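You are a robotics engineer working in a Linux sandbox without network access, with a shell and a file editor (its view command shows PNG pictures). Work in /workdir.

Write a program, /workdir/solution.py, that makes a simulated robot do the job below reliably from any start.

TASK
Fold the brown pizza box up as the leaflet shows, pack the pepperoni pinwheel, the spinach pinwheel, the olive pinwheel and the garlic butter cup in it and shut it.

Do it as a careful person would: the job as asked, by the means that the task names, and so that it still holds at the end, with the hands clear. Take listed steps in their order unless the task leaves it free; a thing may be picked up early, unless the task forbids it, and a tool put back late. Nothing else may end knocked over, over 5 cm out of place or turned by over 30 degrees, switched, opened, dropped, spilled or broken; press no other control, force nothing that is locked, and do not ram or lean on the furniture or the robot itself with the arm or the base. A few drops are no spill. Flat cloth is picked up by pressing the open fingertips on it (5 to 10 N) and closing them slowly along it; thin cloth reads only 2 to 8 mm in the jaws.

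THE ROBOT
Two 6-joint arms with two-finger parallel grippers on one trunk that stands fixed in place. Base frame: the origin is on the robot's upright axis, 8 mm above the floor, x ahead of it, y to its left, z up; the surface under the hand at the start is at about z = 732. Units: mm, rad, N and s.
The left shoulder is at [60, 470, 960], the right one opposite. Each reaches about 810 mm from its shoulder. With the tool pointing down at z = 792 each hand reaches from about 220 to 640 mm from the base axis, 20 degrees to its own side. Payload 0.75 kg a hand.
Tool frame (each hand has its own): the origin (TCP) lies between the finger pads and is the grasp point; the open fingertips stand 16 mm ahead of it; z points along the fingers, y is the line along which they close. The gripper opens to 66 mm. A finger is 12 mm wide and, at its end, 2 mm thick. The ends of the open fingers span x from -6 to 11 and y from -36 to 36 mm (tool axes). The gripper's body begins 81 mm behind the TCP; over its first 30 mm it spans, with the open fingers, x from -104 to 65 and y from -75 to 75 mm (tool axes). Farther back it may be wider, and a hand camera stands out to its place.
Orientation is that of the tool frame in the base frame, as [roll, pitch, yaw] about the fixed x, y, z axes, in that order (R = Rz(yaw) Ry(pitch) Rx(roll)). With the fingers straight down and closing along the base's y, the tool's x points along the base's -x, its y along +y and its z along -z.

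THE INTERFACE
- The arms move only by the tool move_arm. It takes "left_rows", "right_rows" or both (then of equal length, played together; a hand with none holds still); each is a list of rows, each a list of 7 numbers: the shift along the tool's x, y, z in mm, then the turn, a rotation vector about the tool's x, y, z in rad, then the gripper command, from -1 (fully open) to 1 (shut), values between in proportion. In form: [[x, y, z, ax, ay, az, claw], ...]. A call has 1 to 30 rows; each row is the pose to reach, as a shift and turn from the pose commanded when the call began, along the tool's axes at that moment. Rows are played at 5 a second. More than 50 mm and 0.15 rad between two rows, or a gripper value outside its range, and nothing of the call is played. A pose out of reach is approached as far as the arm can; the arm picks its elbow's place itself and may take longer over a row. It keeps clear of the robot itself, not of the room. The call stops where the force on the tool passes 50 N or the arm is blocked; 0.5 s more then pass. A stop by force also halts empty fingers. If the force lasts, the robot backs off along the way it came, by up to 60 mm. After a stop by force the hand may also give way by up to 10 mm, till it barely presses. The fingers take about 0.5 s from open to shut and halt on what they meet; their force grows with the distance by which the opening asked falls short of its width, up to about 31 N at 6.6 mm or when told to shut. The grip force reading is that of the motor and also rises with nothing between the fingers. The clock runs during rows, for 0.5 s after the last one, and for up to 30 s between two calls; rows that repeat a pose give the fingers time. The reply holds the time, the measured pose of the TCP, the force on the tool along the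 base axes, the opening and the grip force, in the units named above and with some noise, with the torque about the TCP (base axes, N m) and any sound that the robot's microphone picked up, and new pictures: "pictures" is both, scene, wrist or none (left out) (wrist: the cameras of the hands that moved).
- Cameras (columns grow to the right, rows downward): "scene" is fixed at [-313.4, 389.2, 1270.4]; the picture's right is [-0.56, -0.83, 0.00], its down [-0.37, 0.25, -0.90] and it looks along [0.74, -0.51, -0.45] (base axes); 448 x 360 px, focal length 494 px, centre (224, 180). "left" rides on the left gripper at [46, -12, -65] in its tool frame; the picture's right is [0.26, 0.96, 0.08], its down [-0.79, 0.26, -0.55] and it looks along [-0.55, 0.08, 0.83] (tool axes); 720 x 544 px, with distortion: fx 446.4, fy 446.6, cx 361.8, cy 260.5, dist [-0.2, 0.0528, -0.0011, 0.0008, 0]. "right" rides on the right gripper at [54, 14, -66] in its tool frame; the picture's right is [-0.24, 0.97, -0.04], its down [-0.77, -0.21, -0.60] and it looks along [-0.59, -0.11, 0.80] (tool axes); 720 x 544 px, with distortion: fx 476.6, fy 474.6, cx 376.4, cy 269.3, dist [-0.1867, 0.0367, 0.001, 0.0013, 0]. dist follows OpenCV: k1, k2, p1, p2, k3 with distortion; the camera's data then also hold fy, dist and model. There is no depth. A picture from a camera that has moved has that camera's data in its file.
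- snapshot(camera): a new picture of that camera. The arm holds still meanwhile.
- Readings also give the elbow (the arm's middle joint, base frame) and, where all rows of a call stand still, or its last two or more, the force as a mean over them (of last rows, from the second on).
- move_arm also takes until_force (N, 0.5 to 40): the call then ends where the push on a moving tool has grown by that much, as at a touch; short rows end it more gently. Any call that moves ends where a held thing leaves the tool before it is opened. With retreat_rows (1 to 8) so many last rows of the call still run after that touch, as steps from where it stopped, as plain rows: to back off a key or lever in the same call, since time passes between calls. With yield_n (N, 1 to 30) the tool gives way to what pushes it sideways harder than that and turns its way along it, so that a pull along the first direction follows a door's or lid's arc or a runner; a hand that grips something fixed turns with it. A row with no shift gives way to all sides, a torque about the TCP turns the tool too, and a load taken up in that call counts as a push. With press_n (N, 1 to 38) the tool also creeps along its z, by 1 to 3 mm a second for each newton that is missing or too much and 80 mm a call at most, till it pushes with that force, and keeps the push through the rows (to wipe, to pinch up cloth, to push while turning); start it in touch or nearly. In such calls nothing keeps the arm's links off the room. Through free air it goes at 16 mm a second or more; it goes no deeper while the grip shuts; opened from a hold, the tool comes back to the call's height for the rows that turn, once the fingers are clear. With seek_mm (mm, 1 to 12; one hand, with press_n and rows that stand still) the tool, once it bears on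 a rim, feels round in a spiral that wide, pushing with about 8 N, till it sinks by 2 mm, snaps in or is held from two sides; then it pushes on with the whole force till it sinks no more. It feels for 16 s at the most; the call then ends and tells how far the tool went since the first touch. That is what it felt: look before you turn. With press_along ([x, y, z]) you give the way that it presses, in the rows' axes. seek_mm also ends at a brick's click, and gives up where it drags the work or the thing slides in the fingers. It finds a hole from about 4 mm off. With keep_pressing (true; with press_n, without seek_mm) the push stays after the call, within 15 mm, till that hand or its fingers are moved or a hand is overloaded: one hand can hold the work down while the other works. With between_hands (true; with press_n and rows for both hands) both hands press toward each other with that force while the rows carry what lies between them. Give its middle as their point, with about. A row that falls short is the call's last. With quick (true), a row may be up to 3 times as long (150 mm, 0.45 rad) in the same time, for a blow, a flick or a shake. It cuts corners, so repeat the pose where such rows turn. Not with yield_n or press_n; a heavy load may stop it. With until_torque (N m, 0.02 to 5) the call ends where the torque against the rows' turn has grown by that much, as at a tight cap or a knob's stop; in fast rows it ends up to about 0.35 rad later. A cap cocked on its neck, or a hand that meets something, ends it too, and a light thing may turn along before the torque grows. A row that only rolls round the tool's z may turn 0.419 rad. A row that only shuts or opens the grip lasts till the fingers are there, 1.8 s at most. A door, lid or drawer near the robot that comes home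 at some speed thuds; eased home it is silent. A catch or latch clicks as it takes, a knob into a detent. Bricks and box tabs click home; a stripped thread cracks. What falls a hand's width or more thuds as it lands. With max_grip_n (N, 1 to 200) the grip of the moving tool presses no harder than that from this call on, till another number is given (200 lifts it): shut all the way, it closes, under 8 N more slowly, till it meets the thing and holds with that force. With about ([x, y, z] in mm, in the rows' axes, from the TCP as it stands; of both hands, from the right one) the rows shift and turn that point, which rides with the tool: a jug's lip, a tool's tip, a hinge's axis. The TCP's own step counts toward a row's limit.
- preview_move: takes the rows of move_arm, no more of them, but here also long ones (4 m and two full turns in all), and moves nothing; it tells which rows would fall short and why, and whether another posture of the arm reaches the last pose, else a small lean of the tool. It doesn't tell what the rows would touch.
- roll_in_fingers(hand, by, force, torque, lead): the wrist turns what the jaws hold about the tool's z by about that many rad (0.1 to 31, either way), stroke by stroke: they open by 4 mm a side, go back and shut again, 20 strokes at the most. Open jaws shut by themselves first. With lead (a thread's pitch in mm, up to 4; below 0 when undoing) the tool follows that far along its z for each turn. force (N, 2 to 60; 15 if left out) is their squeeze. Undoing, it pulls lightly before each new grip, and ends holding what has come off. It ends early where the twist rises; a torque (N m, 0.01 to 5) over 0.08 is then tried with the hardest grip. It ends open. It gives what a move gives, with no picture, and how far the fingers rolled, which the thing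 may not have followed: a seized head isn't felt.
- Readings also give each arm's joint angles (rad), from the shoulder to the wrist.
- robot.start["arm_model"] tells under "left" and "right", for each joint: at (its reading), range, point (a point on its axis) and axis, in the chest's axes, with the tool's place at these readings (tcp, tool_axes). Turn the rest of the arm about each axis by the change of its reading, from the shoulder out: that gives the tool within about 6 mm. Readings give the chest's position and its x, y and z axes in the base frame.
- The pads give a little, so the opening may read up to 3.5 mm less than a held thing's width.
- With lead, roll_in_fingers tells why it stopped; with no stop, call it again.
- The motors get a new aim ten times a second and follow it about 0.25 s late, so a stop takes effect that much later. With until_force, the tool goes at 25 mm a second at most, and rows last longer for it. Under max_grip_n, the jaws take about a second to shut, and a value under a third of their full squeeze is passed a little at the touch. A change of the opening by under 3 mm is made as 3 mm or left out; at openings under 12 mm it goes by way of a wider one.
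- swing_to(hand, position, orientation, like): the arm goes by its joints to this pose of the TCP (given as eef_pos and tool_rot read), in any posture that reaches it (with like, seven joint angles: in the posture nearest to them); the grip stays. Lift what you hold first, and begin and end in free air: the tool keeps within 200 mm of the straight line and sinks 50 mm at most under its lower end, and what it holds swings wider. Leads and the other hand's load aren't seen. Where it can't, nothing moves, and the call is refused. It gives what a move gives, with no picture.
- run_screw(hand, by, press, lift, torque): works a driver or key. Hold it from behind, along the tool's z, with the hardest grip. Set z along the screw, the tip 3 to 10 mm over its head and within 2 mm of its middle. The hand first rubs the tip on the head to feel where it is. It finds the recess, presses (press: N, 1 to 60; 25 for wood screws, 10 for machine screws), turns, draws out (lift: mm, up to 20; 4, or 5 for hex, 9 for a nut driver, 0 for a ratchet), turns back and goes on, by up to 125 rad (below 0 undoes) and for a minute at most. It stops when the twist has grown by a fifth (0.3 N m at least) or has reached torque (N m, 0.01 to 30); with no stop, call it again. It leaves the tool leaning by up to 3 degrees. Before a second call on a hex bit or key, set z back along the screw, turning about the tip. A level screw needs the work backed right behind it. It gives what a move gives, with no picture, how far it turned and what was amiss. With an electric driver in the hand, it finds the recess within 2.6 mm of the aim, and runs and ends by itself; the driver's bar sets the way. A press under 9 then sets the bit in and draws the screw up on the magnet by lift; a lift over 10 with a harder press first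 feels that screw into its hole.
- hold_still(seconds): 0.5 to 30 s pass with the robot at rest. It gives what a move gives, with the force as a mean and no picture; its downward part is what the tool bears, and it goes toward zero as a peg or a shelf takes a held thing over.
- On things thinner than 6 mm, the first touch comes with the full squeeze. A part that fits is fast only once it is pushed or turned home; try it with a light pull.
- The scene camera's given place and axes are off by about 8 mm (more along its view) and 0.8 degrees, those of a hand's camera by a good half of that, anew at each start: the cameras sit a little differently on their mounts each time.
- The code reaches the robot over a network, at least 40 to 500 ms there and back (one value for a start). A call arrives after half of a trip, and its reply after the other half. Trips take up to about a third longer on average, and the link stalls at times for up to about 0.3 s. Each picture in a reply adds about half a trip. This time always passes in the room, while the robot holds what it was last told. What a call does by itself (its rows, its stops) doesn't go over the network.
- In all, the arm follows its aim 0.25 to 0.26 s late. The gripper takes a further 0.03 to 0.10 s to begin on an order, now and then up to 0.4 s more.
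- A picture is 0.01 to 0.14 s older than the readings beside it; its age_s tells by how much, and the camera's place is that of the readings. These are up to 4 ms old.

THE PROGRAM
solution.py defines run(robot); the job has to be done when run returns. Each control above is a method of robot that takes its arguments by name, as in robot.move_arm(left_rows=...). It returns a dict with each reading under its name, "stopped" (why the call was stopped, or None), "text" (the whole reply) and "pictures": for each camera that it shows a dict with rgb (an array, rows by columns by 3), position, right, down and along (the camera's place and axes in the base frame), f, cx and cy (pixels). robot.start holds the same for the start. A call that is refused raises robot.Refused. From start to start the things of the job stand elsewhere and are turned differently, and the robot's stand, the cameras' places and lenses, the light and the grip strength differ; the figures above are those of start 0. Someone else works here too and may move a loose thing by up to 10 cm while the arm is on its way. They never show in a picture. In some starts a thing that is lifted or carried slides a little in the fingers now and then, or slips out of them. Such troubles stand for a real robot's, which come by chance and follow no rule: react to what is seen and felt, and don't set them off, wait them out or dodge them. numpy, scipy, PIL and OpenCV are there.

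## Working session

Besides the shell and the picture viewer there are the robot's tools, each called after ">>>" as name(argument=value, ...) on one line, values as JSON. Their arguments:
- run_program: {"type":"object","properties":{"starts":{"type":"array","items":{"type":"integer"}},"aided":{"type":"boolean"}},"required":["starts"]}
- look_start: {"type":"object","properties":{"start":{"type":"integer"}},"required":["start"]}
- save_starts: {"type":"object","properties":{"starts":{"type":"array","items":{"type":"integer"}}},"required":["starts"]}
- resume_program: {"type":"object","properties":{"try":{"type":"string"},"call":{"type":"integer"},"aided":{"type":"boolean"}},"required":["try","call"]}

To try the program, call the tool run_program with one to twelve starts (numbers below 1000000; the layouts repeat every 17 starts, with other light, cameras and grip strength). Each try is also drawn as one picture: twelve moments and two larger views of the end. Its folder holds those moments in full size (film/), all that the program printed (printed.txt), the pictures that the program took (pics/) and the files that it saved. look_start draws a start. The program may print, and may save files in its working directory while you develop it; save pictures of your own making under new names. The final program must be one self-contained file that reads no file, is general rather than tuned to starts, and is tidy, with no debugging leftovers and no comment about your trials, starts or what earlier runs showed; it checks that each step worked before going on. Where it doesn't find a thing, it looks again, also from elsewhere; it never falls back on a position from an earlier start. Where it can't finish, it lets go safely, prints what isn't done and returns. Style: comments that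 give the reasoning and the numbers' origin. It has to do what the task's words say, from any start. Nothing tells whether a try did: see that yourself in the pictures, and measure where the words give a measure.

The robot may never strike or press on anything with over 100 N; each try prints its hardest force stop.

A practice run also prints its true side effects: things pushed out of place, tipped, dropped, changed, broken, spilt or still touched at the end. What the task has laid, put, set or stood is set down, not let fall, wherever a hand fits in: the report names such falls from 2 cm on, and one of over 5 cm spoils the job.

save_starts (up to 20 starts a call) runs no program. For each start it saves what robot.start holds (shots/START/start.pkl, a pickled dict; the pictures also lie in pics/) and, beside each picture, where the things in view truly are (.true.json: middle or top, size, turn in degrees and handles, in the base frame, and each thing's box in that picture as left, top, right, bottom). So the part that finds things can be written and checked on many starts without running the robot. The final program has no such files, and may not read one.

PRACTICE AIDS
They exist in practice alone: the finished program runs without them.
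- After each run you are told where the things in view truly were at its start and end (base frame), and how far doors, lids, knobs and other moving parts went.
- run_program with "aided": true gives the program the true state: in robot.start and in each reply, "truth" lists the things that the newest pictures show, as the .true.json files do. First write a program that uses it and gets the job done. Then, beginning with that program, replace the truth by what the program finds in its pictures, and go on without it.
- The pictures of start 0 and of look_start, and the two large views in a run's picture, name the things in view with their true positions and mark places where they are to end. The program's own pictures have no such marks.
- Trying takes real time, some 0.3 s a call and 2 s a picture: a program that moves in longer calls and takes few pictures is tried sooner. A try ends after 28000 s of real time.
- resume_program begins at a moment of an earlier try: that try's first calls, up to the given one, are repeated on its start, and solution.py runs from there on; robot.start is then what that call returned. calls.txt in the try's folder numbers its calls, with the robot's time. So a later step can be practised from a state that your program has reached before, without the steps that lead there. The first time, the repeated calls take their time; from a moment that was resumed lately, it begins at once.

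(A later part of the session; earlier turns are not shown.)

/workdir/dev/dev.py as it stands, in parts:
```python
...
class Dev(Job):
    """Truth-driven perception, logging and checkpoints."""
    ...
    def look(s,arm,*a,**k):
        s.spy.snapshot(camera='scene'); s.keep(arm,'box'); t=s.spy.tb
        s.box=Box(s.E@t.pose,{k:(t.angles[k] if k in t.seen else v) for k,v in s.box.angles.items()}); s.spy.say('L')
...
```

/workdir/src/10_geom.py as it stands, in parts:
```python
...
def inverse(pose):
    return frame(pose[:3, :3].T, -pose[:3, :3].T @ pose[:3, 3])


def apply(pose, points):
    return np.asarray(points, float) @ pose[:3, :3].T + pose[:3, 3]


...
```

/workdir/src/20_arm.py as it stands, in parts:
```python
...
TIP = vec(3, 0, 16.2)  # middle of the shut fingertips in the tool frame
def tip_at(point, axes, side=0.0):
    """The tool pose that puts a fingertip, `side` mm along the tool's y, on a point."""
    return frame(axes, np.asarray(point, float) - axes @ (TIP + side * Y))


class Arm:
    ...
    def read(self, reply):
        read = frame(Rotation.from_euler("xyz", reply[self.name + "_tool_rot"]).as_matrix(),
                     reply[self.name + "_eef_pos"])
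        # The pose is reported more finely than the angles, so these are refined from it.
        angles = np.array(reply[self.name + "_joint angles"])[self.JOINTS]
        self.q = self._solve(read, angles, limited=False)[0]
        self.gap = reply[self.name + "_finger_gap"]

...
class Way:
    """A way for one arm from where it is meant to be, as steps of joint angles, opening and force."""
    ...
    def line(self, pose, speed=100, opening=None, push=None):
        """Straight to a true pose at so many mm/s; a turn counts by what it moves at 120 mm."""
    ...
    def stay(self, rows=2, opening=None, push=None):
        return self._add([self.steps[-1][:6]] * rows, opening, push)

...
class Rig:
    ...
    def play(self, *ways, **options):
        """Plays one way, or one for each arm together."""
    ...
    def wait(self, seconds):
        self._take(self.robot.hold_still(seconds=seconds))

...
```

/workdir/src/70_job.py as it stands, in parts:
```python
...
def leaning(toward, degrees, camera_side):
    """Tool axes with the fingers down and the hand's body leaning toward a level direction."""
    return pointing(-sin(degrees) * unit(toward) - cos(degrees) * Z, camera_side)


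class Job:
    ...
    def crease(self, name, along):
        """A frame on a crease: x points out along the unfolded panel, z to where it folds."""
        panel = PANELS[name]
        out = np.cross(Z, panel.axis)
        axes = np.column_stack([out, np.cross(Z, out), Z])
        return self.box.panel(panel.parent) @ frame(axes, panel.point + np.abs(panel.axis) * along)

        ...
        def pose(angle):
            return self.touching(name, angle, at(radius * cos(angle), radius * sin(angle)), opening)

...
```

```bash
cd /workdir && cat src/30_cam.py dev/dbg.py dev/dev.py dev/cal_tmp.py dev/exp.py; cat mk mock pr sheet
```

```text
# --------------------------------------------------------------------------- cameras

def sample(image, pixels, outside=0):
    return cv2.remap(image, np.asarray(pixels, np.float32).reshape(len(pixels), -1, 2), None, cv2.INTER_LINEAR,
                     borderValue=outside).reshape(pixels.shape[:-1] + image.shape[2:])


def peak(profiles):
    """For each row of odd length: the place of its maximum from the middle, to a fraction, and its height."""
    rows, index = np.arange(len(profiles)), profiles[:, 1:-1].argmax(1) + 1
    before, top, after = (profiles[rows, index + k] for k in (-1, 0, 1))
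    fraction = np.clip(0.5 * (before - after) / (before - 2 * top + after - 1e-9), -1, 1)
    return index + fraction - profiles.shape[1] // 2, top


def reported_pose(picture):
    axes = np.column_stack([picture["right"], picture["down"], picture["along"]])
    return frame(rot(rotvec(axes)), picture["position"])


class View:
    """One picture with its lens and the camera's pose."""

    def __init__(self, picture):
        self.rgb = cv2.GaussianBlur(picture["rgb"].astype(np.float32), (0, 0), 0.8)
        self.focal = vec(picture["f"], picture.get("fy", picture["f"]))
        self.centre = vec(picture["cx"], picture["cy"])
        self.dist = np.array(picture.get("dist", np.zeros(5)), float)
        self.pose = reported_pose(picture)
        logs = np.log(self.rgb + 8)
        self.warmth = logs[..., 0] - logs[..., 2]  # tells brown card from the grey table, in shade too
        self.light = logs.mean(2)
        self.blind = np.zeros(self.light.shape, np.float32)

    def project(self, points, pose=None):
        local = apply(inverse(self.pose if pose is None else pose), points)
        x, y = (local[..., k] / np.maximum(local[..., 2], 1) for k in (0, 1))
        k1, k2, p1, p2 = self.dist[:4]
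        r2 = np.minimum(x * x + y * y, 2.5)  # the lens model holds no farther out
        gain = 1 + k1 * r2 + k2 * r2 * r2
        bent = np.stack([x * gain + 2 * p1 * x * y + p2 * (r2 + 2 * x * x),
                         y * gain + 2 * p2 * x * y + p1 * (r2 + 2 * y * y)], -1)
        return np.clip(bent * self.focal + self.centre, -5000, 5000)

    def across(self, points, tangents, pose=None):
        """The pixels of points on edges, and the unit normals of those edges in the picture."""
        pixels = self.project(points, pose)
        along = unit(self.project(points + 0.2 * tangents, pose) - pixels)
        return pixels, np.column_stack([along[:, 1], -along[:, 0]])


def finger_outline(side, gap):
    """Points and tangents on the three edges that outline a fingertip for its camera (tool frame).

    The corners and slopes were fitted to pictures of the fingers from many camera mounts.
    """
    near, far = vec(8, gap / 2 + 0.15, 16.2), vec(-2, gap / 2 + 0.15, 16.2)
    edges = ((far + 36 * vec(-0.34, 0.09, -1), far, 14), (far, near, 8),
             (near + 2 * Y, near + 2 * Y + 30 * vec(0.22, 0.41, -1), 14))
    points = np.vstack([a + (b - a) * np.linspace(0.1, 0.9, count)[:, None] for a, b, count in edges])
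    tangents = np.vstack([np.tile(unit(b - a), (count, 1)) for a, b, count in edges])
    return points * (1, side, 1), tangents * (1, side, 1) * side


def finger_hull(side, gap, step=10):
    """The four corners of a finger's cross-section, every so many mm from its tip (tool frame)."""
    return np.array([(x, side * (gap / 2 + y), TIP[2] - back) for back in range(0, 61, step)
                     for x in (-2 - 0.34 * back - 0.5 * max(0, back - 40), 8 + 0.22 * back)
                     for y in (0.09 * back, 2 + 0.41 * back)])


class HandCamera:
    """A hand's camera and how it sits on the tool."""

    def __init__(self, rig, arm):
        self.rig, self.arm = rig, arm
        self.reported_mount = inverse(arm.read_pose(arm.q)) @ reported_pose(rig.reply["pictures"][arm.name])
        self.mount = self.reported_mount

    def view(self, picture):
        view = View(picture)
        view.camera, view.gap = self, self.arm.gap
        view.q = self.arm._solve(view.pose @ inverse(self.reported_mount), self.arm.q, limited=False)[0]
        self.place(view)
        return view

    def place(self, view):
        """Gives a view the true pose of its camera and masks the fingers in it."""
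        view.pose = self.arm.pose(view.q) @ self.mount
        view.blind[:] = 0
        for side in (1, -1):
            corners = view.project(finger_hull(side, view.gap), self.mount).astype(np.int32)
            for first in range(0, len(corners) - 4, 4):
                cv2.fillConvexPoly(view.blind, cv2.convexHull(corners[first:first + 8]), 1)
        view.blind = cv2.dilate(view.blind, np.ones((11, 11), np.uint8))

    def look(self):
        return self.view(self.rig.robot.snapshot(camera=self.arm.name)["pictures"][self.arm.name])

    def finger_edges(self, view):
        """Where the fingertips' outlines are in a picture: points, their pixels and the edges' normals."""
        found = []
        for side in (1, -1):
            points, tangents = finger_outline(side, view.gap)
            pixels, normals = view.across(points, tangents, self.mount)
            # The reported mount is off by up to 10 mm, which is 50 px at the fingertips.
            moved = pixels + np.mgrid[-56:57:2, -56:57:2].reshape(2, -1).T[:, None]
            contrast = sample(view.light, moved + 4 * normals) - sample(view.light, moved - 4 * normals)
            pixels = moved[np.clip(contrast, -0.5, 0.5).sum(1).argmax()]
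            profiles = sample(view.rgb.max(2), pixels[:, None] + normals[:, None] * np.arange(-12, 13)[:, None])
            offset, height = peak(profiles[:, 2:] - profiles[:, :-2])
            clear = height > 15
            found.append((points[clear], (pixels + normals * offset[:, None])[clear], normals[clear]))
        return [np.vstack(part) for part in zip(*found)]


import pickle, zlib
np.set_printoptions(precision=1, suppress=True, linewidth=200)
TN={'left side':'far side','right side':'near side','left front ear':'far front ear','right front ear':'near front ear','left back ear':'far back ear','right back ear':'near back ear','front wall':'front','wall top':'top','inner wall':'inner','back wall':'back','lid':'lid','left lid wing':'far wing','right lid wing':'near wing','lid flap':'flap'}
AB={'far side':'fS','near side':'nS','far front ear':'fFE','near front ear':'nFE','far back ear':'fBE','near back ear':'nBE','far wing':'fW','near wing':'nW'}
def true_box(truth, prev=None):
    T={t['name']:t for t in truth}; ang=dict(prev.angles) if prev else dict.fromkeys(PANELS,0.)
    for a,b in TN.items():
        if 'brown pizza box '+a in T: ang[b]=T['brown pizza box '+a]['now']
    if 'brown pizza box' in T:
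        b=T['brown pizza box']; pose=frame(turn(Z,b['yaw']-180),b['centre']); tilt=b['tilt']
    else: pose=prev.pose if prev else np.eye(4); tilt=-1
    if tilt==0:
        b0=Box(np.eye(4),ang); P=[np.zeros(3)]; Q=[b['centre']]
        for a,n in TN.items():
            t=T.get('brown pizza box '+a)
            if t and PANELS[n].parent=='floor': P.append(PANELS[n].point); Q.append(t['pivot'])
            elif t and n in('top','inner','lid','flap') and abs(ang['front' if n in('top','inner') else 'back'])<1: P.append(apply(b0.panel(n),PANELS[n].point)); Q.append(t['pivot'])
        r=least_squares(lambda x:np.r_[(apply(pose@nudge(np.r_[x[:3],0,0,x[3]]),P)-Q).ravel(),x[3]*.06],np.zeros(4)).x; pose=pose@nudge(np.r_[r[:3],0,0,r[3]])
    B=Box(pose,ang); B.tilt=tilt; B.seen=[b for a,b in TN.items() if 'brown pizza box '+a in T]
    return B
class Spy:
    """Wraps the robot: logs every reply, keeps the truth."""
    def __init__(s, robot):
        s.r=robot; s.start=robot.start; s.Refused=robot.Refused; s.n=0; s.log=[]; s.tb=None; s.last=robot.start; s.note('start',{},robot.start); s.n=0
    def note(s,name,kw,o):
        s.n+=1
        if o.get('truth'): s.tb=true_box(o['truth'],s.tb); s.truth=o['truth']
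        if 'clock' in o: s.last=o
        odd=[l for l in o['text'].split('\n') if not l.startswith(('left_','right_','chest','clock','left joints','right joints','taken','pictures'))]
        if odd: print('   #',s.n,odd)
    def __getattr__(s,name):
        def f(**kw):
            o=getattr(s.r,name)(**kw); s.note(name,kw,o); return o
        return f
    def say(s,tag=''):
        b=s.tb
        if b is None: print(f'[{s.n} {s.last["clock"]:.0f}s] {tag}'); return
        print(f'[{s.n} {s.last["clock"]:.0f}s] {tag} |',*b.pose[:3,3].round().astype(int),'yaw %.0f'%np.degrees(rotvec(b.pose[:3,:3])[2]),f'tilt {b.tilt}' if b.tilt else '',' '.join(f'{AB.get(k,k)}{"=" if k in b.seen else "?"}{v:.0f}' for k,v in b.angles.items() if abs(v)>.7))
import os,sys,traceback,base64
class Dev(Job):
    """Truth-driven perception, logging and checkpoints."""
    def __init__(s,robot):
        s.spy=robot if type(robot).__name__=='MR' else Spy(robot)
        if not all(h in s.spy.start['pictures'] for h in HANDS):
            s.spy.start=dict(s.spy.start,pictures={h:s.spy.snapshot(camera=h)['pictures'][h] for h in HANDS})
        super().__init__(s.spy); s.E=np.eye(4); s.nv=0; s.outward=0
    def note(s,t): s.spy.say(t)
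    def trace(s,a,t,name=None,along=0):
        F=inverse(s.crease(name,along) if name else s.box.pose); sd=a.gap/2*np.sign((F@a.pose())[0,1]) if name else 0
        s.spy.say(f"  {t} tip {apply(F@a.pose(),TIP+sd*Y)} aim {apply(F@a.pose(a.aim),TIP+sd*Y)} F {np.array(s.rig.reply[a.name+'_force']).round()} oF {np.linalg.norm(s.rig.reply[('left' if a is s.right else 'right')+'_force']):.0f} gap {a.gap:.0f}")
    def calibrate(s):
        t=s.spy.tb.pose; s.box=Box(calibrate(s.rig,{a.name:c for a,c in s.cameras.items()},t)); s.E=s.box.pose@inverse(t)
        s.play(s.rest_way(s.left),s.rest_way(s.right))
    def tfood(s): return {t['name']:vec(*apply(s.E,t['centre'])[:2],s.table+14) for t in s.spy.truth if 'pinw' in t['name'] or 'cup' in t['name']}
    def find_food(s):
        s.spy.snapshot(camera='scene'); f=s.tfood()
        for p in ((330,100,950),(450,150,950)):
            if len(f)<4: s.play(Way(s.left).swing(frame(pointing(-Z,X),p))); s.keep(s.left,'food'); f.update(s.tfood())
        return list(f.values())
    def keep(s,arm,tag):
        pic=s.spy.snapshot(camera=arm.name)['pictures'][arm.name]; v=s.cameras[arm].view(pic); s.nv+=1
        pickle.dump(dict(pic=pic,pose=v.pose,blind=v.blind>0,tpose=s.E@s.spy.tb.pose,tang=s.spy.tb.angles,seen=s.spy.tb.seen,pose0=s.box.pose,ang0=s.box.angles,hands={a.name:(a.pose(),a.gap) for a in s.cameras},arm=arm.name,truth=s.spy.truth,E=s.E),open(f'v{s.spy.n+BASE:04d}_{tag}.pkl','wb'))
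    def food_near(s,arm,p):
        s.keep(arm,'food'); return min(s.tfood().values(),key=lambda q:np.linalg.norm(q-p))
    def look(s,arm,*a,**k):
        s.spy.snapshot(camera='scene'); s.keep(arm,'box'); t=s.spy.tb
        s.box=Box(s.E@t.pose,{k:(t.angles[k] if k in t.seen else v) for k,v in s.box.angles.items()}); s.spy.say('L')
    def state(s): return dict(cal={a.name:(a.offsets,inverse(c.reported_mount)@c.mount,a.command,a.aim,a.heading,a.trim,a.push,a.opening) for a,c in s.cameras.items()},box=s.box and (s.box.pose,s.box.angles),other={k:getattr(s,k) for k in ('E','parked','outward')})
    def restore(s,st):
        for a,c in s.cameras.items(): a.offsets,m,a.command,a.aim,a.heading,a.trim,a.push,a.opening=st['cal'][a.name]; c.mount=c.reported_mount@m
        s.box=st['box'] and Box(*st['box']); s.__dict__.update(st['other'])
def run(robot):
    try:
        j=Dev(robot)
        if STATE: j.restore(pickle.loads(base64.b64decode(STATE)))
        else:
            for a in j.cameras: j.rig.anchor(a)
        for st in STEPS:
            print('STEP',st,'call',j.spy.n+BASE); getattr(j,st)()
            j.rig._take(j.spy.hold_still(seconds=.5))
            pickle.dump((j.spy.n+BASE,j.state()),open(f'after_{st}.pkl','wb'))
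        j.spy.say('END')
    except Exception: print(traceback.format_exc()[-1200:])
    print(' '*3500)
def flat_edges(view, pose, rng):
    P=[];N=[]
    for name,pn in PANELS.items():
        for i in pn.cuts:
            if name in ('front','back') or ('ear' in name and i==4): continue
            n=max(1,int(np.linalg.norm(pn.sides[i])/5))
            for f in (np.arange(n)+.5)/n:
                p=pn.corners[i]+pn.sides[i]*f
                if name=='inner' and i==2:
                    if 30<abs(p[0])<70:
                        if not 36<abs(p[0])<64: continue
                        p=p+3*Y
                P.append(p); N.append(pn.normals[i])
    P=apply(pose,P); N=np.array(N)@pose[:3,:3].T
    P[:,2]+=np.where(((view.pose[:3,3]-P)*N).sum(1)>0,-1.5,1.5)
    uv,n=view.across(P,np.cross(Z,N)); n*=np.sign(((view.project(P+N*.5)-uv)*n).sum(1))[:,None]
    g=uv[:,None]+n[:,None]*np.arange(-rng,rng+1.)[:,None]
    pr=sample(view.warmth,g); bad=sample(view.blind,g,1)
    d=(pr[:,:-2]-pr[:,2:])*((bad[:,:-2]+bad[:,2:])==0); off,hh=peak(d); ok=(hh>.05)&(bad[:,rng-3:rng+4].sum(1)==0)
    return apply(inverse(pose),P[ok]),(uv+n*off[:,None])[ok],n[ok]
def calibrate(rig,cams,pose):
    views=[]
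    for h,sg in (('right',-1),('left',1)):
        arm=rig.arms[h]; oth=rig.arms['left' if h=='right' else 'right']
        rig.play(Way(oth).swing(frame(pointing(-Z,-X),(330,-sg*450,960))))
        for T in survey_poses(cams[h],pose):
            rig.play(Way(arm).swing(T).stay(1)); views.append(cams[h].look())
    FE=[v.camera.finger_edges(v) for v in views]
    x=np.zeros(28); pose0=pose
    def unpack(x):
        for i,h in enumerate(HANDS):
            rig.arms[h].offsets=x[12*i:12*i+6]/1000; cams[h].mount=cams[h].reported_mount@nudge(x[12*i+6:12*i+12])
        return pose0@nudge(np.r_[x[24:27],0,0,x[27]])
    sig=np.r_[np.tile([8,6,6,25,25,25,3.5,3.5,3.5,6,6,6],2),50,50,50,100]
    for rng,sc in ((50,15),(30,6),(16,3),(8,1.5),(5,.7)):
        E=[flat_edges(v,pose,rng) for v in views]
        def res(x):
            B=unpack(x); out=[x/sig*sc*2]
            for v,(P,m,n),(Pf,mf,nf) in zip(views,E,FE):
                out.append(((v.project(apply(B,P),v.camera.arm.pose(v.q)@v.camera.mount)-m)*n).sum(1))
                out.append(((v.project(Pf,v.camera.mount)-mf)*nf).sum(1)*.3)
            return np.concatenate(out)
        r=least_squares(res,x,loss='soft_l1',f_scale=sc,max_nfev=12); x=r.x; pose=unpack(x)
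        for v in views: v.camera.place(v)
    print('cal med %.2f'%np.median(abs(r.fun)),x[:12],x[12:24],x[24:],[len(e[0]) for e in E])
    print('CAL=',x[:24].round(2).tolist()); print('POSE=',pose.round(5).tolist())
    return pose
def setup(robot,CAL=None):
    spy=Spy(robot); rig=Rig(spy)
    if 'left' not in rig.reply['pictures'] or 'right' not in rig.reply['pictures']:
        rig.reply=dict(rig.reply,pictures={h:spy.snapshot(camera=h)['pictures'][h] for h in HANDS})
    cams={h:HandCamera(rig,rig.arms[h]) for h in HANDS}
    for i,h in enumerate(HANDS):
        rig.arms[h].opening=rig.arms[h].gap
        rig.anchor(rig.arms[h])
        if CAL: x=np.array(CAL); rig.arms[h].offsets=x[12*i:12*i+6]/1000; cams[h].mount=cams[h].reported_mount@nudge(x[12*i+6:12*i+12])
    return spy,rig,cams

def looking_at(camera,wrist,target,roll):
    mount,eye=camera.mount,wrist
    for _ in range(6):
        along=unit(target-eye)
        back=(camera.arm.points[0]-wrist)*(1,1,0)-300*Z
        axes=turn(along,roll)@pointing(along,back)@pointing(mount[:3,2],X).T
        pose=frame(axes,wrist+200*axes[:,2]); eye=apply(pose,mount[:3,3])
    return pose
def survey_poses(camera,pose):
    sh=camera.arm.points[0]*(1,1,0)
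    target=apply(pose,(0,np.clip(apply(inverse(pose),sh)[1]/5,-20,100),0))
    out=(target-sh)*(1,1,0); d=np.linalg.norm(out)
    for roll,short,aside,height in ((-145,120,0,1180),(-75,40,-10,1090),(0,-60,0,1150),(0,200,0,1090),(75,40,10,1090),(145,200,0,1090)):
        wrist=sh+turn(Z,aside)@unit(out)*np.clip(min(d,640)-short,230,520)+height*Z
        wrist[0]=min(wrist[0],470)
        T=looking_at(camera,wrist,target,roll)
        if camera.arm.solve(T)[1]<.1: yield T
def traction(s):
    s.play(s.rest_way(s.right),s.rest_way(s.left)); a=s.left; d=-1
    for lean,f,v in ((0,4,40),(0,12,40),(15,4,40),(15,12,40),(32,4,40),(32,12,40),(32,4,15),(32,12,15)):
        s.hold(a,15,40,lean,f); s.spy.snapshot(camera='left'); b0=s.spy.tb.pose[:3,3].copy(); t0=apply(a.pose(),TIP)
        s.play(Way(a).by(d*40*Y,v)); s.spy.snapshot(camera='left')
        print(lean,f,v,'box',s.spy.tb.pose[:3,3]-b0,'tip',apply(a.pose(),TIP)-t0,'z %.1f'%(t0[2]-s.table),s.rig.reply['left_force']); d=-d
        s.box.pose=s.E@s.spy.tb.pose
    s.play(s.rest_way(a))
Dev.traction=traction
def grips(s):
    a=s.left
    for p in s.parked:
        g=next(s.grasps(a,p)); s.play(Way(a).swing(shift(60*Z)@g,OPEN).line(shift(45*Z)@g)); q=s.food_near(a,p); g=shift(q-p)@g
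        print([(t['name'],t['size']) for t in s.spy.truth if 'size' in t and 'centre' in t and np.linalg.norm(apply(s.E,t['centre'])-q)<20])
        s.play(Way(a).line(g,40),max_grip_n=200); L=[]
        for o in range(52,38,-1):
            try: s.play(Way(a).stay(1,opening=66)); s.play(Way(a).stay(1,opening=o).stay(2))
            except Failed: L.append('STOP'); s.rig.anchor(a,0); s.play(Way(a).line(g,40))
            f=s.rig.reply['left_grasp_force']; L.append(f'{o}:{a.gap}/{f}')
            if f>4.5: break
        print(*L); s.play(Way(a).stay(1,opening=OPEN).by(60*Z))
Dev.grips=grips
#!/usr/bin/env python3
"""./mk step,step,... [run_number after_step] : builds the dev solution.py (optionally for resume_program)"""
import sys,glob,pickle,base64,ast,os
os.chdir('/workdir')
src=''.join(open(f).read() for f in sorted(glob.glob('src/*.py'))+['dev/dbg.py','dev/cal_tmp.py','dev/dev.py','dev/exp.py'])
base,state=0,None
if len(sys.argv)>2:
    d=glob.glob(f'runs/{sys.argv[2]}*')[0]; base,st=pickle.load(open(f'{d}/after_{sys.argv[3]}.pkl','rb')); state=base64.b64encode(pickle.dumps(st)); print('resume',d,base)
src+=f"\nBASE={base}\nSTATE={state!r}\nSTEPS={sys.argv[1].split(',')}\n"
ast.parse(src); open('solution.py','w').write(src)
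#!/usr/bin/env python3
"""Runs the built solution.py's STEPS on a kinematic mock; prints reach failures and least clearances per play()."""
import sys,pickle,inspect
exec(open('/workdir/solution.py').read())
from scipy.spatial import cKDTree
class MR:
    mock=1; n=0; start=pickle.load(open('/workdir/shots/7/start.pkl','rb'))
    def say(s,t): pass
    def hold_still(s,**k): return s.start
    def snapshot(s,**k): return s.start
def cloud(gap):
    B=(((-33,33),(-75,75),(-110,-81)),((42,65),(-25,25),(-82,-58)),((-104,-55),(-22,22),(-135,-93)),((-30,30),(-25,25),(-230,-110)))
    P=[(x,y,z) for b in B for x in np.linspace(*b[0],6) for y in np.linspace(*b[1],11) for z in np.linspace(*b[2],7)]
    F=[(x,s*(gap/2+y),16.2-k) for s in(1,-1) for k in np.linspace(0,95,20) for x in np.linspace(max(-30,-2-.34*k-.5*max(0,k-40)),min(22,8+.22*k),4) for y in (min(5,.09*k),min(24,2+.38*k))]
    return np.array(P),np.array(F)
class M(Dev):
    def look(s,*a,**k): pass
    def trace(s,*a,**k): pass
    def keep(s,*a,**k): pass
    def food_near(s,a,p): return p
    def mplay(s,*ways,**k):
        n=max(len(w.steps) for w in ways); m=dict(hands=999,bench=999,table=999,box=999,leaf=999,elbow=9,wrist=9,roll=0); touch=set()
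        for i in range(n):
            for w in ways: st=w.steps[min(i,len(w.steps)-1)]; a=w.arm; a.q=a.aim=st[:6]; a.opening=st[6]; a.gap=max(st[6],0); a.push=st[7:]
            C=[]
            for a in (s.left,s.right):
                P,F=(apply(a.pose(),c) for c in cloud(a.gap)); J=a._chain(a.q)[1]; fore=np.vstack([np.linspace(J[2],J[4],12)+d*22 for d in np.r_[np.eye(3),-np.eye(3)]]); P=np.vstack([P,fore]); A=np.vstack([P,F]); C.append(A)
                m['bench']=min(m['bench'],np.maximum(A[:,0]-175,A[:,2]-850).min()); m['table']=min(m['table'],P[:,2].min()-s.table)
                m['leaf']=min(m['leaf'],np.maximum((515+.72*(A[:,2]-s.table)-A[:,0])*.8,A[:,1]-0).min())
                if any(w.arm is a for w in ways): m['elbow']=min(m['elbow'],a.q[2]); m['wrist']=min(m['wrist'],a.q[4]); m['roll']=max(m['roll'],abs(a.q[5]),abs(a.q[3]))
                for nm,pn in PANELS.items():
                    l=apply(inverse(s.box.panel(nm)),F)
                    if nm!='floor' and np.hypot(np.maximum(pn.outside_by(l),0),l[:,2]).min()<6: touch.add(a.name[0]+':'+AB.get(nm,nm))
                    l=apply(inverse(s.box.panel(nm)),P); m['box']=min(m['box'],np.hypot(np.maximum(pn.outside_by(l),0),l[:,2]).min())
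            m['hands']=min(m['hands'],cKDTree(C[0]).query(C[1])[0].min())
        lim=dict(hands=28,bench=10,table=25,box=12,leaf=5,elbow=.42,wrist=.25); bad={k:round(float(v),2) for k,v in m.items() if (v>2.85 if k=='roll' else v<lim[k])}
        s.rows+=n+4
        if bad or touch: print('  ',*[f'{f.function}:{f.lineno}' for f in inspect.stack()[1:3]],bad or '',*sorted(touch))
j=M(MR()); j.play=j.rig.play=j.mplay; j.rig.wait=j.rig.settle=lambda *a,**k:0; j.rows=0
if STATE:
    j.restore(pickle.loads(base64.b64decode(STATE)))
    for a in j.cameras: a.q=a.aim; a.gap=a.opening
else:
    j.box=Box(frame(turn(Z,-4),(450,-235,735))); j.parked=[vec(x,y,j.table+14) for x,y in((560,370),(470,370),(300,370),(570,280))]; j.play(j.rest_way(j.left),j.rest_way(j.right))
for st in STEPS:
    if st in('calibrate','clear_table'): continue
    print(st)
    try: getattr(j,st)()
    except Failed as e: print('  FAILED',e,[(f.name,f.lineno) for f in traceback.extract_tb(sys.exc_info()[2])[1:-2]]); break
print('seconds',j.rows/5)
#!/bin/bash
# print the newest run's output
cd /workdir; n=$(ls runs | tail -1 | cut -d_ -f1); for d in runs/${n}_*; do echo "== $d"; sed 's/  */ /g; s/\[ /[/g' $d/printed.txt | grep -v -E '^( *$|CAL|POSE|left_|right_|chest)' | grep -E "${1:-.}" | cut -c1-${2:-400}; done; date
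#!/usr/bin/env python3
"""./sheet cols width files... -> v/sheet.png (files: png/jpg or v*.pkl; name@x0,y0,x1,y1 crops)"""
import sys,pickle,cv2,numpy as np
c,w=int(sys.argv[1]),int(sys.argv[2]); I=[]
for f in sys.argv[3:]:
    f,_,cr=f.partition('@')
    im=pickle.load(open(f,'rb'))['pic']['rgb'][...,::-1] if f.endswith('pkl') else cv2.imread(f)
    if cr: a=list(map(int,cr.split(','))); im=im[a[1]:a[3],a[0]:a[2]]
    im=cv2.resize(im,(w,w*3//4),interpolation=cv2.INTER_AREA); cv2.putText(im,f.split('/')[-1][:14],(3,12),0,.4,(0,255,255)); I.append(im)
I+=[I[0]*0]*(-len(I)%c); cv2.imwrite('/workdir/v/sheet.png',np.vstack([np.hstack(I[i:i+c]) for i in range(0,len(I),c)]))
```

View /workdir/start0/pics/000_scene.png

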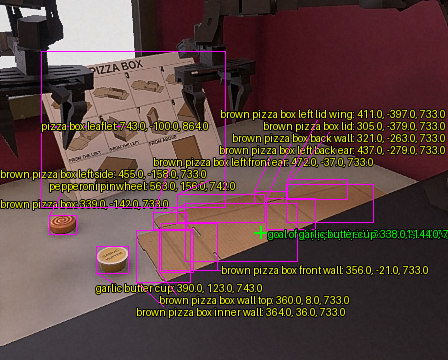

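```bash
cd /workdir && sed 's/  */ /g' runs/019_start7/printed.txt | grep -v '^ *$' | cut -c1-260 | tail -40; echo; sed 's/  */ /g' runs/023_start7/printed.txt | grep -v '^ *$' | cut -c1-300 | tail -30; grep -n "def probe" -A28 runs/019_start7/solution.py | cut -c1-260
```

```text
STEP prep call 60
[6 159s] L | 450 -235 743 yaw -4 
[7 166s] slid tip [-118.9 333.5 -0.6] aim [-123.6 338.8 4.1] F [ -6. -13. 17.] oF 4 gap 66 | 405 59 743 yaw 1 
[9 166s] L | 405 59 743 yaw 1 
[10 169s] slid tip [-72.9 93.8 -1.5] aim [-79.1 100.2 3.6] F [ -2. -13. 18.] oF 5 gap 66 | 385 100 743 yaw 2 
[12 169s] L | 385 100 743 yaw 2 
[13 172s] slid tip [-56.5 58.2 -1.7] aim [-65.4 64.8 3.3] F [ -2. -16. 17.] oF 4 gap 66 | 381 104 743 yaw 2 
[15 172s] L | 381 104 743 yaw 2 
[21 191s] L | 380 106 743 yaw 1 
STEP probe call 80
[24 194s] L | 380 106 743 yaw 1 
trial 12 8 12
 down [57. -1. -1.5] [-10. 5. 13.] 65.0 ang 0.1 x 380.4
 in [50.7 0.3 -1.5] [26. -6. 1.] 66.0 ang 0.1 x 380.3
 2 [50.5 0.3 -0.4] [18. -1. -4.] 66.0 ang 1.1 x 380.3
 3 [50.7 0.6 1.9] [13. 1. -5.] 66.0 ang 3.9 x 380.1
 4 [50.2 0.4 5.3] [18. -2. -5.] 66.0 ang 7.8 x 379.6
[36 206s] END | 380 106 743 yaw 1 fS=8

STEP raise_sides call 82
[7 209s] L | 381 106 743 yaw 1 
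[13 227s] L | 381 106 743 yaw 1 
[17 239s] prised [50.9 1.2 -1.3] [50.4 1.5] [38. 11.4] | 380 106 743 yaw 2 
[20 241s] L | 380 106 743 yaw 2 
[24 253s] prised [50.6 1.5 -1.3] [49.2 1.1] [36.1 10.7] | 379 106 743 yaw 2 fS=1
[27 255s] L | 379 106 743 yaw 2 fS=1
[32 268s] prised [50.9 1.5 -1.6] [48. 2.3] [48.1 7.4] [42.1 24.5] | 376 106 743 yaw 2 
[35 270s] L | 376 106 743 yaw 2 
[39 282s] prised [50.6 1. -1.7] [46.8 1.3] [29.4 8.4] | 373 106 743 yaw 2 
[42 284s] L | 373 106 743 yaw 2 
[46 296s] prised [51.1 0.8 -1.7] [48.5 1.5] [37.1 10.7] | 371 106 743 yaw 3 
Traceback (most recent call last):
 File "solution.py", line 944, in run
 print('STEP',st,'call',j.spy.n+BASE); getattr(j,st)()
 ~~~~~~~~~~~~~^^
 File "solution.py", line 734, in raise_sides
 self.raise_panel(self.left, name, SIDE_EDGE - SIDE, (45, 82), -Y, 140)
 ~~~~~~~~~~~~~~~~^^^^^^^^^^^^^^^^^^^^^^^^^^^^^^^^^^^^^^^^^^^^^^^^^^^^^^
 File "solution.py", line 723, in raise_panel
 self.lift_edge(arm, name, length, alongs[0], camera_side)
 ~~~~~~~~~~~~~~^^^^^^^^^^^^^^^^^^^^^^^^^^^^^^^^^^^^^^^^^^^
 File "solution.py", line 720, in lift_edge
 raise Failed(f"the {name} does not come off the table")
<run_path>.Failed: the far side does not come off the table
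951:def probe(s):
952-    name='far side'; L=50.5; arm=s.left
953-    for lean,down,rad in TRIALS:
954-        s.look(arm); print('trial',lean,down,rad)
955-        at,axes=s.scoop(name,45,-Y,lean),s.crease(name,45)[:3,:3]
956-        s.play(Way(arm).line(at(L+7,12),push=0*Z).line(at(L+7,-2),30).stay(2,push=-down*Z)); rep(s,'down')
957-        s.play(Way(arm).line(at(L,-2),20).stay(4,push=axes@(-rad,0,-down)))
958-        if rep(s,'in')>3: break
959-        z0=apply(arm.pose(),TIP)[2]
960-        for k in range(1,16):
961-            s.play(Way(arm).stay(1,push=axes@(-rad,0,-down+4*k)))
962-            dz=apply(arm.pose(),TIP)[2]-z0
963-            if dz>.5 and rep(s,k)>4: return
964-            if dz>5: break
965-        s.play(Way(arm).line(at(L,20),push=0*Z))
966-Dev.probe=probe
967-TRIALS=[(12,8,12),(12,25,20),(25,8,12),(25,28,20)]
968-
969-BASE=58
970-STATE=b'gASVsQkAAAAAAAB9lCiMA2NhbJR9lCiMBGxlZnSUKIwWbnVtcHkuX2NvcmUubXVsdGlhcnJheZSMDF9yZWNvbnN0cnVjdJSTlIwFbnVtcHmUjAduZGFycmF5lJOUSwCFlEMBYpSHlFKUKEsBSwaFlGgHjAVkdHlwZZSTlIwCZjiUiYiHlFKUKEsDjAE8lE5OTkr/////Sv////9LAHSUYolDMP1XEllcn5G/x8j/vzGHKb8Wim++qORy
971-STEPS=['prep', 'probe']
```

```bash
cd /workdir && cat > dev/exp.py <<'E'
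def probe(s):
    name='far side'; L=50.5; arm=s.left
    for face,lean,down,rad,dF,rows in TRIALS:
        s.look(arm); cr=s.crease(name,45); axes=cr[:3,:3]
        ax=leaning(cr[:3,0],lean,s.box.pose[:3,:3]@-Y); sg=np.sign(ax[:,1]@cr[:3,0]); side=sg*(33 if face=='in' else -2); op=66 if face=='in' else 0
        at=lambda o,u:tip_at(apply(cr,(o,0,u)),ax,side)
        def st():
            s.spy.snapshot(camera='left'); p=apply(inverse(cr)@arm.pose(),TIP+side*Y); F=s.rig.reply['left_force']; a=s.spy.tb.angles[name]
            dx=apply(inverse(s.box.pose)@s.E@s.spy.tb.pose,(0,0,0))[0]
            LOG.append(f'({p[0]-dx:.1f},{p[2]:.1f}|{F[0]:.0f},{F[2]:.0f}|{a:.1f})'); return p-dx*X,a
        LOG=[]
        s.play(Way(arm).line(at(L+7,12),opening=op,push=0*Z).stay(2).line(at(L+7,-2),30).stay(2,push=-down*Z),max_grip_n=200); st()
        s.play(Way(arm).line(at(L,-2),20).stay(4,push=axes@(-rad,0,-down))); p,a=st(); up=-4
        for k in range(25):
            up+=dF; s.play(Way(arm).stay(rows,push=axes@(-rad,0,up))); p,a=st()
            if np.hypot(p[0],p[2])<L-3 or a>18 or p[2]>25: break
        print('trial',face,lean,down,rad,dF,rows,*LOG)
        s.play(Way(arm).line(at(L+12,22),push=0*Z)); s.look(arm)
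        if s.box.angles[name]>.7:
            s.play(Way(arm).line(at(L+12,40)).line(at(L-12,40)).line(at(L-10,1),40).stay(2,push=-10*Z)); s.rig.wait(12); s.look(arm); s.play(Way(arm).line(at(L-10,40),push=0*Z).line(at(L+12,40))); s.look(arm)
            if s.box.angles[name]>1: return
Dev.probe=probe
TRIALS=[('in',12,8,12,3,2),('out',0,8,12,3,2),('in',12,8,12,8,4),('out',0,8,12,8,4)]
E
./mk probe 019_start7 prep
```

```text
resume runs/019_start7 80
```

>>> resume_program(try="runs/019_start7", call=80, aided=true)

```text
start 7: the program ran to its end; ended at 273 s after 72 calls; force stops 0; side effects: pinwheel broken; side order is still touched; picture: runs/024_start7/film.png
truly, at the start (base frame, mm): brown pizza box middle [450.0, -235.0, 743.0], turned 176.0 degrees; pepperoni pinwheel middle [432.0, 153.0, 752.0], turned 10.0 degrees; brown pizza box inside top [450.0, -237.0, 745.0], turned 176.0 degrees; spinach pinwheel middle [550.0, 144.0, 752.0], turned 178.0 degrees; olive pinwheel middle [624.0, 138.0, 752.0], turned 91.0 degrees; garlic butter cup middle [331.0, 94.0, 752.0], turned -84.0 degrees; brown pizza box right side middle [333.0, -227.0, 743.0], turned to 0.0 degrees (shut 90.0, open 0.0); brown pizza box back wall middle [441.0, -357.0, 743.0], turned to -0.0 degrees (shut 90.0, open 0.0); brown pizza box front wall middle [459.0, -113.0, 743.0], turned to -0.0 degrees (shut 90.0, open 0.0); brown pizza box left side middle [567.0, -244.0, 743.0], turned to 0.0 degrees (shut 90.0, open 0.0); brown pizza box right back ear middle [325.0, -348.0, 743.0], turned to 0.0 degrees (shut 90.0, open 0.0); brown pizza box right front ear middle [342.0, -105.0, 743.0], turned to -0.0 degrees (shut 90.0, open 0.0); brown pizza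 box wall top middle [461.0, -85.0, 743.0], turned to -0.0 degrees (shut 90.0, open 0.0); brown pizza box left back ear middle [558.0, -365.0, 743.0], turned to 0.0 degrees (shut 90.0, open 0.0); brown pizza box inner wall middle [463.0, -56.0, 743.0], turned to 0.0 degrees (shut 90.0, open 0.0); brown pizza box left front ear middle [576.0, -122.0, 743.0], turned to -0.0 degrees (shut 90.0, open 0.0)
truly, at the end (base frame, mm): brown pizza box middle [379.0, 106.0, 743.0], turned -179.0 degrees; pepperoni pinwheel middle [573.0, 386.0, 752.0], turned 41.0 degrees; brown pizza box inside top [379.0, 104.0, 745.0], turned -179.0 degrees; olive pinwheel middle [414.0, 385.0, 752.0], turned 110.0 degrees; garlic butter cup middle [341.0, 388.0, 752.0], turned -47.0 degrees; brown pizza box left side middle [497.0, 109.0, 744.0], turned to 0.7 degrees (shut 90.0, open 0.0); brown pizza box right side middle [262.0, 103.0, 744.0], turned to 0.1 degrees (shut 90.0, open 0.0); brown pizza box left front ear middle [493.0, 231.0, 744.0], turned to 0.0 degrees (shut 90.0, open 0.0); brown pizza box back wall middle [382.0, -16.0, 743.0], turned to 0.0 degrees (shut 90.0, open 0.0); brown pizza box front wall middle [376.0, 228.0, 744.0], turned to 0.0 degrees (shut 90.0, open 0.0); brown pizza box wall top middle [376.0, 257.0, 744.0], turned to -0.0 degrees (shut 90.0, open 0.0); brown pizza box right back ear middle [265.0, -18.0, 744.0], turned to 0.0 degrees (shut 90.0, open 0.0); brown pizza box right front ear middle [259.0, 226.0, 744.0], turned to 0.0 degrees (shut 90.0, open 0.0); brown pizza box left back ear middle [499.0, -13.0, 744.0], turned to 0.1 degrees (shut 90.0, open 0.0); brown pizza box inner wall middle [375.0, 286.0, 744.0], turned to -0.0 degrees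 (shut 90.0, open 0.0); brown pizza box lid middle [385.0, -133.0, 743.0], turned to -0.0 degrees (shut 90.0, open 0.0)
truly, parts that move: brown pizza box right side turns from 90 (shut) to 0 (open) degrees: 0 at the start, 0 to 0.1 on the way, 0.1 at the end; brown pizza box back wall turns from 90 (shut) to 0 (open) degrees: -0 at the start, -0 to -0 on the way, 0 at the end; brown pizza box front wall turns from 90 (shut) to 0 (open) degrees: -0 at the start, -0 to -0 on the way, 0 at the end; brown pizza box left side turns from 90 (shut) to 0 (open) degrees: 0 at the start, 0 to 6.4 on the way, 0.7 at the end; brown pizza box right back ear turns from 90 (shut) to 0 (open) degrees: 0 at the start, 0 to 0 on the way, 0 at the end; brown pizza box right front ear turns from 90 (shut) to 0 (open) degrees: -0 at the start, -0 to -0 on the way, 0 at the end; brown pizza box wall top turns from 90 (shut) to 0 (open) degrees: -0 at the start, -0 to -0 on the way, -0 at the end; brown pizza box left back ear turns from 90 (shut) to 0 (open) degrees: 0 at the start, 0 to 0.1 on the way, 0.1 at the end
```

```bash
cd /workdir && ./pr . 900
```

```text
== runs/024_start7
STEP probe call 82
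[4 194s] L | 380 106 743 yaw 1 
trial in 12 8 12 3 2 (58.6,-1.8|-5,12|0.1) (51.3,-1.4|23,3|0.0) (51.1,0.2|12,-4|1.9) (50.9,0.8|23,-4|2.8) (50.9,1.9|13,-5|4.0) (51.2,4.3|16,-5|6.4) (37.1,8.3|5,-4|0.1)
[21 211s] L | 380 106 743 yaw 1 
[23 211s] L | 380 106 743 yaw 1 
trial out 0 8 12 3 2 (56.4,-2.1|-5,18|0.1) (51.2,-1.8|20,1|0.1) (51.3,-1.9|19,-4|0.1) (51.1,-0.5|13,-4|1.8) (50.6,2.4|13,-1|4.7) (36.4,5.1|8,-4|0.8)
[38 226s] L | 380 106 743 yaw 1 fS=1
[42 242s] L | 380 106 743 yaw 1 
[45 245s] L | 380 106 743 yaw 1 
[47 245s] L | 380 106 743 yaw 1 
trial in 12 8 12 8 4 (57.1,-1.7|-0,12|-0.0) (51.1,-1.5|19,2|-0.0) (51.1,0.7|20,-3|2.4) (39.0,9.0|0,-3|-0.0)
[58 258s] L | 380 106 743 yaw 1 
[60 258s] L | 380 106 743 yaw 1 
trial out 0 8 12 8 4 (55.4,-1.9|-5,15|0.0) (51.1,-1.9|18,2|-0.0) (50.9,1.2|12,-4|3.4) (38.8,8.8|5,-4|0.7)
[71 271s] L | 379 106 743 yaw 1 
[72 273s] END | 379 106 743 yaw 1 
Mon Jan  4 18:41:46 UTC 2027
```

```bash
cd /workdir && cat > dev/exp.py <<'E'
class P:
    def __init__(p,s,name='far side',L=50.5,along=45):
        p.s,p.name,p.L,p.arm=s,name,L,s.left; s.look(p.arm); p.cr=s.crease(name,along); p.axes=p.cr[:3,:3]; p.log=[]; p.side=0
    def at(p,o,u,lean,face='in',x=0):
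        ax=leaning(p.cr[:3,0],lean,p.s.box.pose[:3,:3]@-Y); sg=np.sign(ax[:,1]@p.cr[:3,0]); p.side=sg*(33 if face=='in' else -2)
        return tip_at(apply(p.cr,(o,0,u)),ax,p.side)
    def st(p,tag=''):
        s=p.s; s.spy.snapshot(camera='left'); q=apply(inverse(p.cr)@p.arm.pose(),TIP+p.side*Y); F=s.rig.reply['left_force']; a=s.spy.tb.angles[p.name]
        dx=apply(inverse(s.box.pose)@s.E@s.spy.tb.pose,(0,0,0))[0]
        p.log.append(f'{tag}({q[0]-dx:.1f},{q[2]:.1f}|{F[0]:.0f},{F[2]:.0f}|{a:.1f})'); return q-dx*X,a
def probe(s):
    arm=s.left; L=50.5
    for face,lean,down,rad,goal in (('in',12,8,12,3.5),('in',20,10,12,30),('out',10,10,12,30)):
        p=P(s); at=lambda o,u:p.at(o,u,lean,face); axes=p.axes
        s.play(Way(arm).line(at(L+7,12),opening=66 if face=='in' else 0,push=0*Z).stay(2).line(at(L+7,-2),30).stay(2,push=-down*Z),max_grip_n=200); p.st()
        s.play(Way(arm).line(at(L,-2),20).stay(4,push=axes@(-rad,0,-down-4))); q,a=p.st(); up=-6
        for k in range(25):
            up+=2 if goal<5 else 4; s.play(Way(arm).stay(2,push=axes@(-rad,0,up))); q,a=p.st()
            if (np.hypot(q[0],q[2])<L-3 and a<5) or a>goal or q[2]>25: break
        for t in (2,4,8): s.rig.wait(t); q,a=p.st('w')
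        s.play(Way(arm).stay(3,push=axes@(12,0,up-4))); p.st('out')
        s.play(Way(arm).line(at(L+12,22),push=0*Z)); p.st(); s.rig.wait(4); q,a=p.st()
        print('trial',face,lean,down,rad,*p.log)
        if a>8: return
Dev.probe=probe
E
./mk probe 019_start7 prep
```

```text
resume runs/019_start7 80
```

>>> resume_program(try="runs/019_start7", call=80, aided=true)

```text
start 7: the program ran to its end; ended at 239 s after 34 calls; force stops 0; side effects: pinwheel broken; side order is still touched; picture: runs/025_start7/film.png
truly, at the start (base frame, mm): brown pizza box middle [450.0, -235.0, 743.0], turned 176.0 degrees; pepperoni pinwheel middle [432.0, 153.0, 752.0], turned 10.0 degrees; brown pizza box inside top [450.0, -237.0, 745.0], turned 176.0 degrees; spinach pinwheel middle [550.0, 144.0, 752.0], turned 178.0 degrees; olive pinwheel middle [624.0, 138.0, 752.0], turned 91.0 degrees; garlic butter cup middle [331.0, 94.0, 752.0], turned -84.0 degrees; brown pizza box right side middle [333.0, -227.0, 743.0], turned to 0.0 degrees (shut 90.0, open 0.0); brown pizza box back wall middle [441.0, -357.0, 743.0], turned to -0.0 degrees (shut 90.0, open 0.0); brown pizza box front wall middle [459.0, -113.0, 743.0], turned to -0.0 degrees (shut 90.0, open 0.0); brown pizza box left side middle [567.0, -244.0, 743.0], turned to 0.0 degrees (shut 90.0, open 0.0); brown pizza box right back ear middle [325.0, -348.0, 743.0], turned to 0.0 degrees (shut 90.0, open 0.0); brown pizza box right front ear middle [342.0, -105.0, 743.0], turned to -0.0 degrees (shut 90.0, open 0.0); brown pizza box wall top middle [461.0, -85.0, 743.0], turned to -0.0 degrees (shut 90.0, open 0.0); brown pizza box left back ear middle [558.0, -365.0,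 743.0], turned to 0.0 degrees (shut 90.0, open 0.0); brown pizza box inner wall middle [463.0, -56.0, 743.0], turned to 0.0 degrees (shut 90.0, open 0.0); brown pizza box left front ear middle [576.0, -122.0, 743.0], turned to -0.0 degrees (shut 90.0, open 0.0)
truly, at the end (base frame, mm): brown pizza box middle [379.0, 106.0, 743.0], turned -179.0 degrees; pepperoni pinwheel middle [573.0, 386.0, 752.0], turned 41.0 degrees; brown pizza box inside top [379.0, 105.0, 745.0], turned -179.0 degrees; spinach pinwheel middle [494.0, 388.0, 752.0], turned -159.0 degrees; olive pinwheel middle [414.0, 385.0, 752.0], turned 110.0 degrees; garlic butter cup middle [341.0, 388.0, 752.0], turned -47.0 degrees; brown pizza box left side middle [496.0, 109.0, 744.0], turned to 1.0 degrees (shut 90.0, open 0.0); brown pizza box left front ear middle [493.0, 232.0, 744.0], turned to 0.0 degrees (shut 90.0, open 0.0); brown pizza box right side middle [262.0, 103.0, 744.0], turned to 0.1 degrees (shut 90.0, open 0.0); brown pizza box back wall middle [382.0, -16.0, 743.0], turned to 0.0 degrees (shut 90.0, open 0.0); brown pizza box front wall middle [376.0, 229.0, 744.0], turned to 0.0 degrees (shut 90.0, open 0.0); brown pizza box wall top middle [375.0, 257.0, 744.0], turned to -0.0 degrees (shut 90.0, open 0.0); brown pizza box right back ear middle [265.0, -18.0, 744.0], turned to 0.0 degrees (shut 90.0, open 0.0); brown pizza box right front ear middle [259.0, 226.0, 744.0], turned to 0.0 degrees (shut 90.0, open 0.0); brown pizza box left back ear middle [499.0, -13.0, 744.0], turned to 0.1 degrees (shut 90.0, open 0.0); brown pizza box inner wall middle [375.0, 286.0, 744.0], turned to -0.0 degrees (shut 90.0, open 0.0)
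truly, parts that move: brown pizza box right side turns from 90 (shut) to 0 (open) degrees: 0 at the start, 0 to 0.1 on the way, 0.1 at the end; brown pizza box back wall turns from 90 (shut) to 0 (open) degrees: -0 at the start, -0 to -0 on the way, 0 at the end; brown pizza box front wall turns from 90 (shut) to 0 (open) degrees: -0 at the start, -0 to -0 on the way, 0 at the end; brown pizza box left side turns from 90 (shut) to 0 (open) degrees: 0 at the start, 0 to 4 on the way, 1 at the end; brown pizza box right back ear turns from 90 (shut) to 0 (open) degrees: 0 at the start, 0 to 0 on the way, 0 at the end; brown pizza box right front ear turns from 90 (shut) to 0 (open) degrees: -0 at the start, -0 to -0 on the way, 0 at the end; brown pizza box wall top turns from 90 (shut) to 0 (open) degrees: -0 at the start, -0 to -0 on the way, -0 at the end; brown pizza box left back ear turns from 90 (shut) to 0 (open) degrees: 0 at the start, 0 to 0.1 on the way, 0.1 at the end
```

```bash
cd /workdir && ./pr . 900
```

```text
== runs/025_start7
STEP probe call 82
[4 194s] L | 380 106 743 yaw 1 
trial in 12 8 12 (58.3,-1.8|-10,13|0.1) (51.4,-1.4|21,6|0.0) (50.8,-0.4|22,-2|0.2) (51.0,-0.4|12,-3|1.2) (51.2,-0.3|18,-4|1.3) (51.0,-0.3|12,-5|1.4) (51.0,1.3|13,-5|3.1) (50.8,2.0|12,-6|3.9) w(50.9,2.1|13,-6|4.0) w(50.9,2.1|12,-5|4.0) w(50.9,2.2|13,-6|4.0) out(67.7,8.8|-0,-3|1.0) (67.1,25.2|-9,1|1.0) (66.9,25.3|-9,1|1.0)
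[34 237s] L | 379 106 743 yaw 1 fS=1
Traceback (most recent call last):
 File "solution.py", line 944, in run
 print('STEP',st,'call',j.spy.n+BASE); getattr(j,st)()
 ~~~~~~~~~~~~~^^
 File "solution.py", line 964, in probe
 s.play(Way(arm).line(at(L+7,12),opening=66 if face=='in' else 0,push=0*Z).stay(2).line(at(L+7,-2),30).stay(2,push=-down*Z),max_grip_n=200); p.st()
 ~~~~~~~~~~~~~^^^^^^^^^^^^^^^^^^^^^^^^^^^^^^^^^^^^^^^^^^^^^^^^^^^^^
 File "solution.py", line 214, in line
 q = self._reach(frame(begin[:3, :3] @ rot(spin * part), begin[:3, 3] + move * part), q)
 File "solution.py", line 203, in _reach
 raise Failed(f"the {self.arm.name} hand cannot reach {pose[:3, 3].round()}")
<run_path>.Failed: the left hand cannot reach [500. 159. 783.]
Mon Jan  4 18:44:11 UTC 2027
```

```bash
cd /workdir && python3 - <<'E'
import re
t=open('dev/exp.py').read()
t=t[:t.index('def probe')]+'''def probe(s):
    arm=s.left; L=50.5
    for face,lean,down,rad,goal in (('in',14,8,12,2.5),('in',14,8,12,16),('out',8,8,12,2.5),('out',8,10,12,16)):
        p=P(s); at=lambda o,u:p.at(o,u,lean,face); axes=p.axes
        s.play(Way(arm).line(at(L+7,12),opening=66 if face=='in' else 0,push=0*Z).stay(2).line(at(L+7,-2),30).stay(2,push=-down*Z),max_grip_n=200); p.st()
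        s.play(Way(arm).line(at(L,-2),20).stay(4,push=axes@(-rad,0,-down-4))); q,a=p.st(); up=-6
        for k in range(25):
            up+=2 if goal<5 else 4; s.play(Way(arm).stay(2,push=axes@(-rad,0,up))); q,a=p.st()
            if (np.hypot(q[0],q[2])<L-3 and a<5) or a>goal or q[2]>25: break
        s.play(Way(arm).stay(3,push=axes@(12,0,up-4))); p.st('out')
        s.play(Way(arm).line(at(L+12,22),push=0*Z)); q,a=p.st()
        if a>1.3:
            s.play(Way(arm).line(at(L+12,40)).line(at(L-12,40)).line(at(L-10,1),40).stay(2,push=-18*Z)); s.rig.wait(12); p.st('press'); s.play(Way(arm).line(at(L-10,40),push=0*Z).line(at(L+12,40))); p.st()
        print('trial',face,lean,down,rad,*p.log)
Dev.probe=probe
'''
open('dev/exp.py','w').write(t)
E
./mk probe 019_start7 prep
```

```text
resume runs/019_start7 80
```

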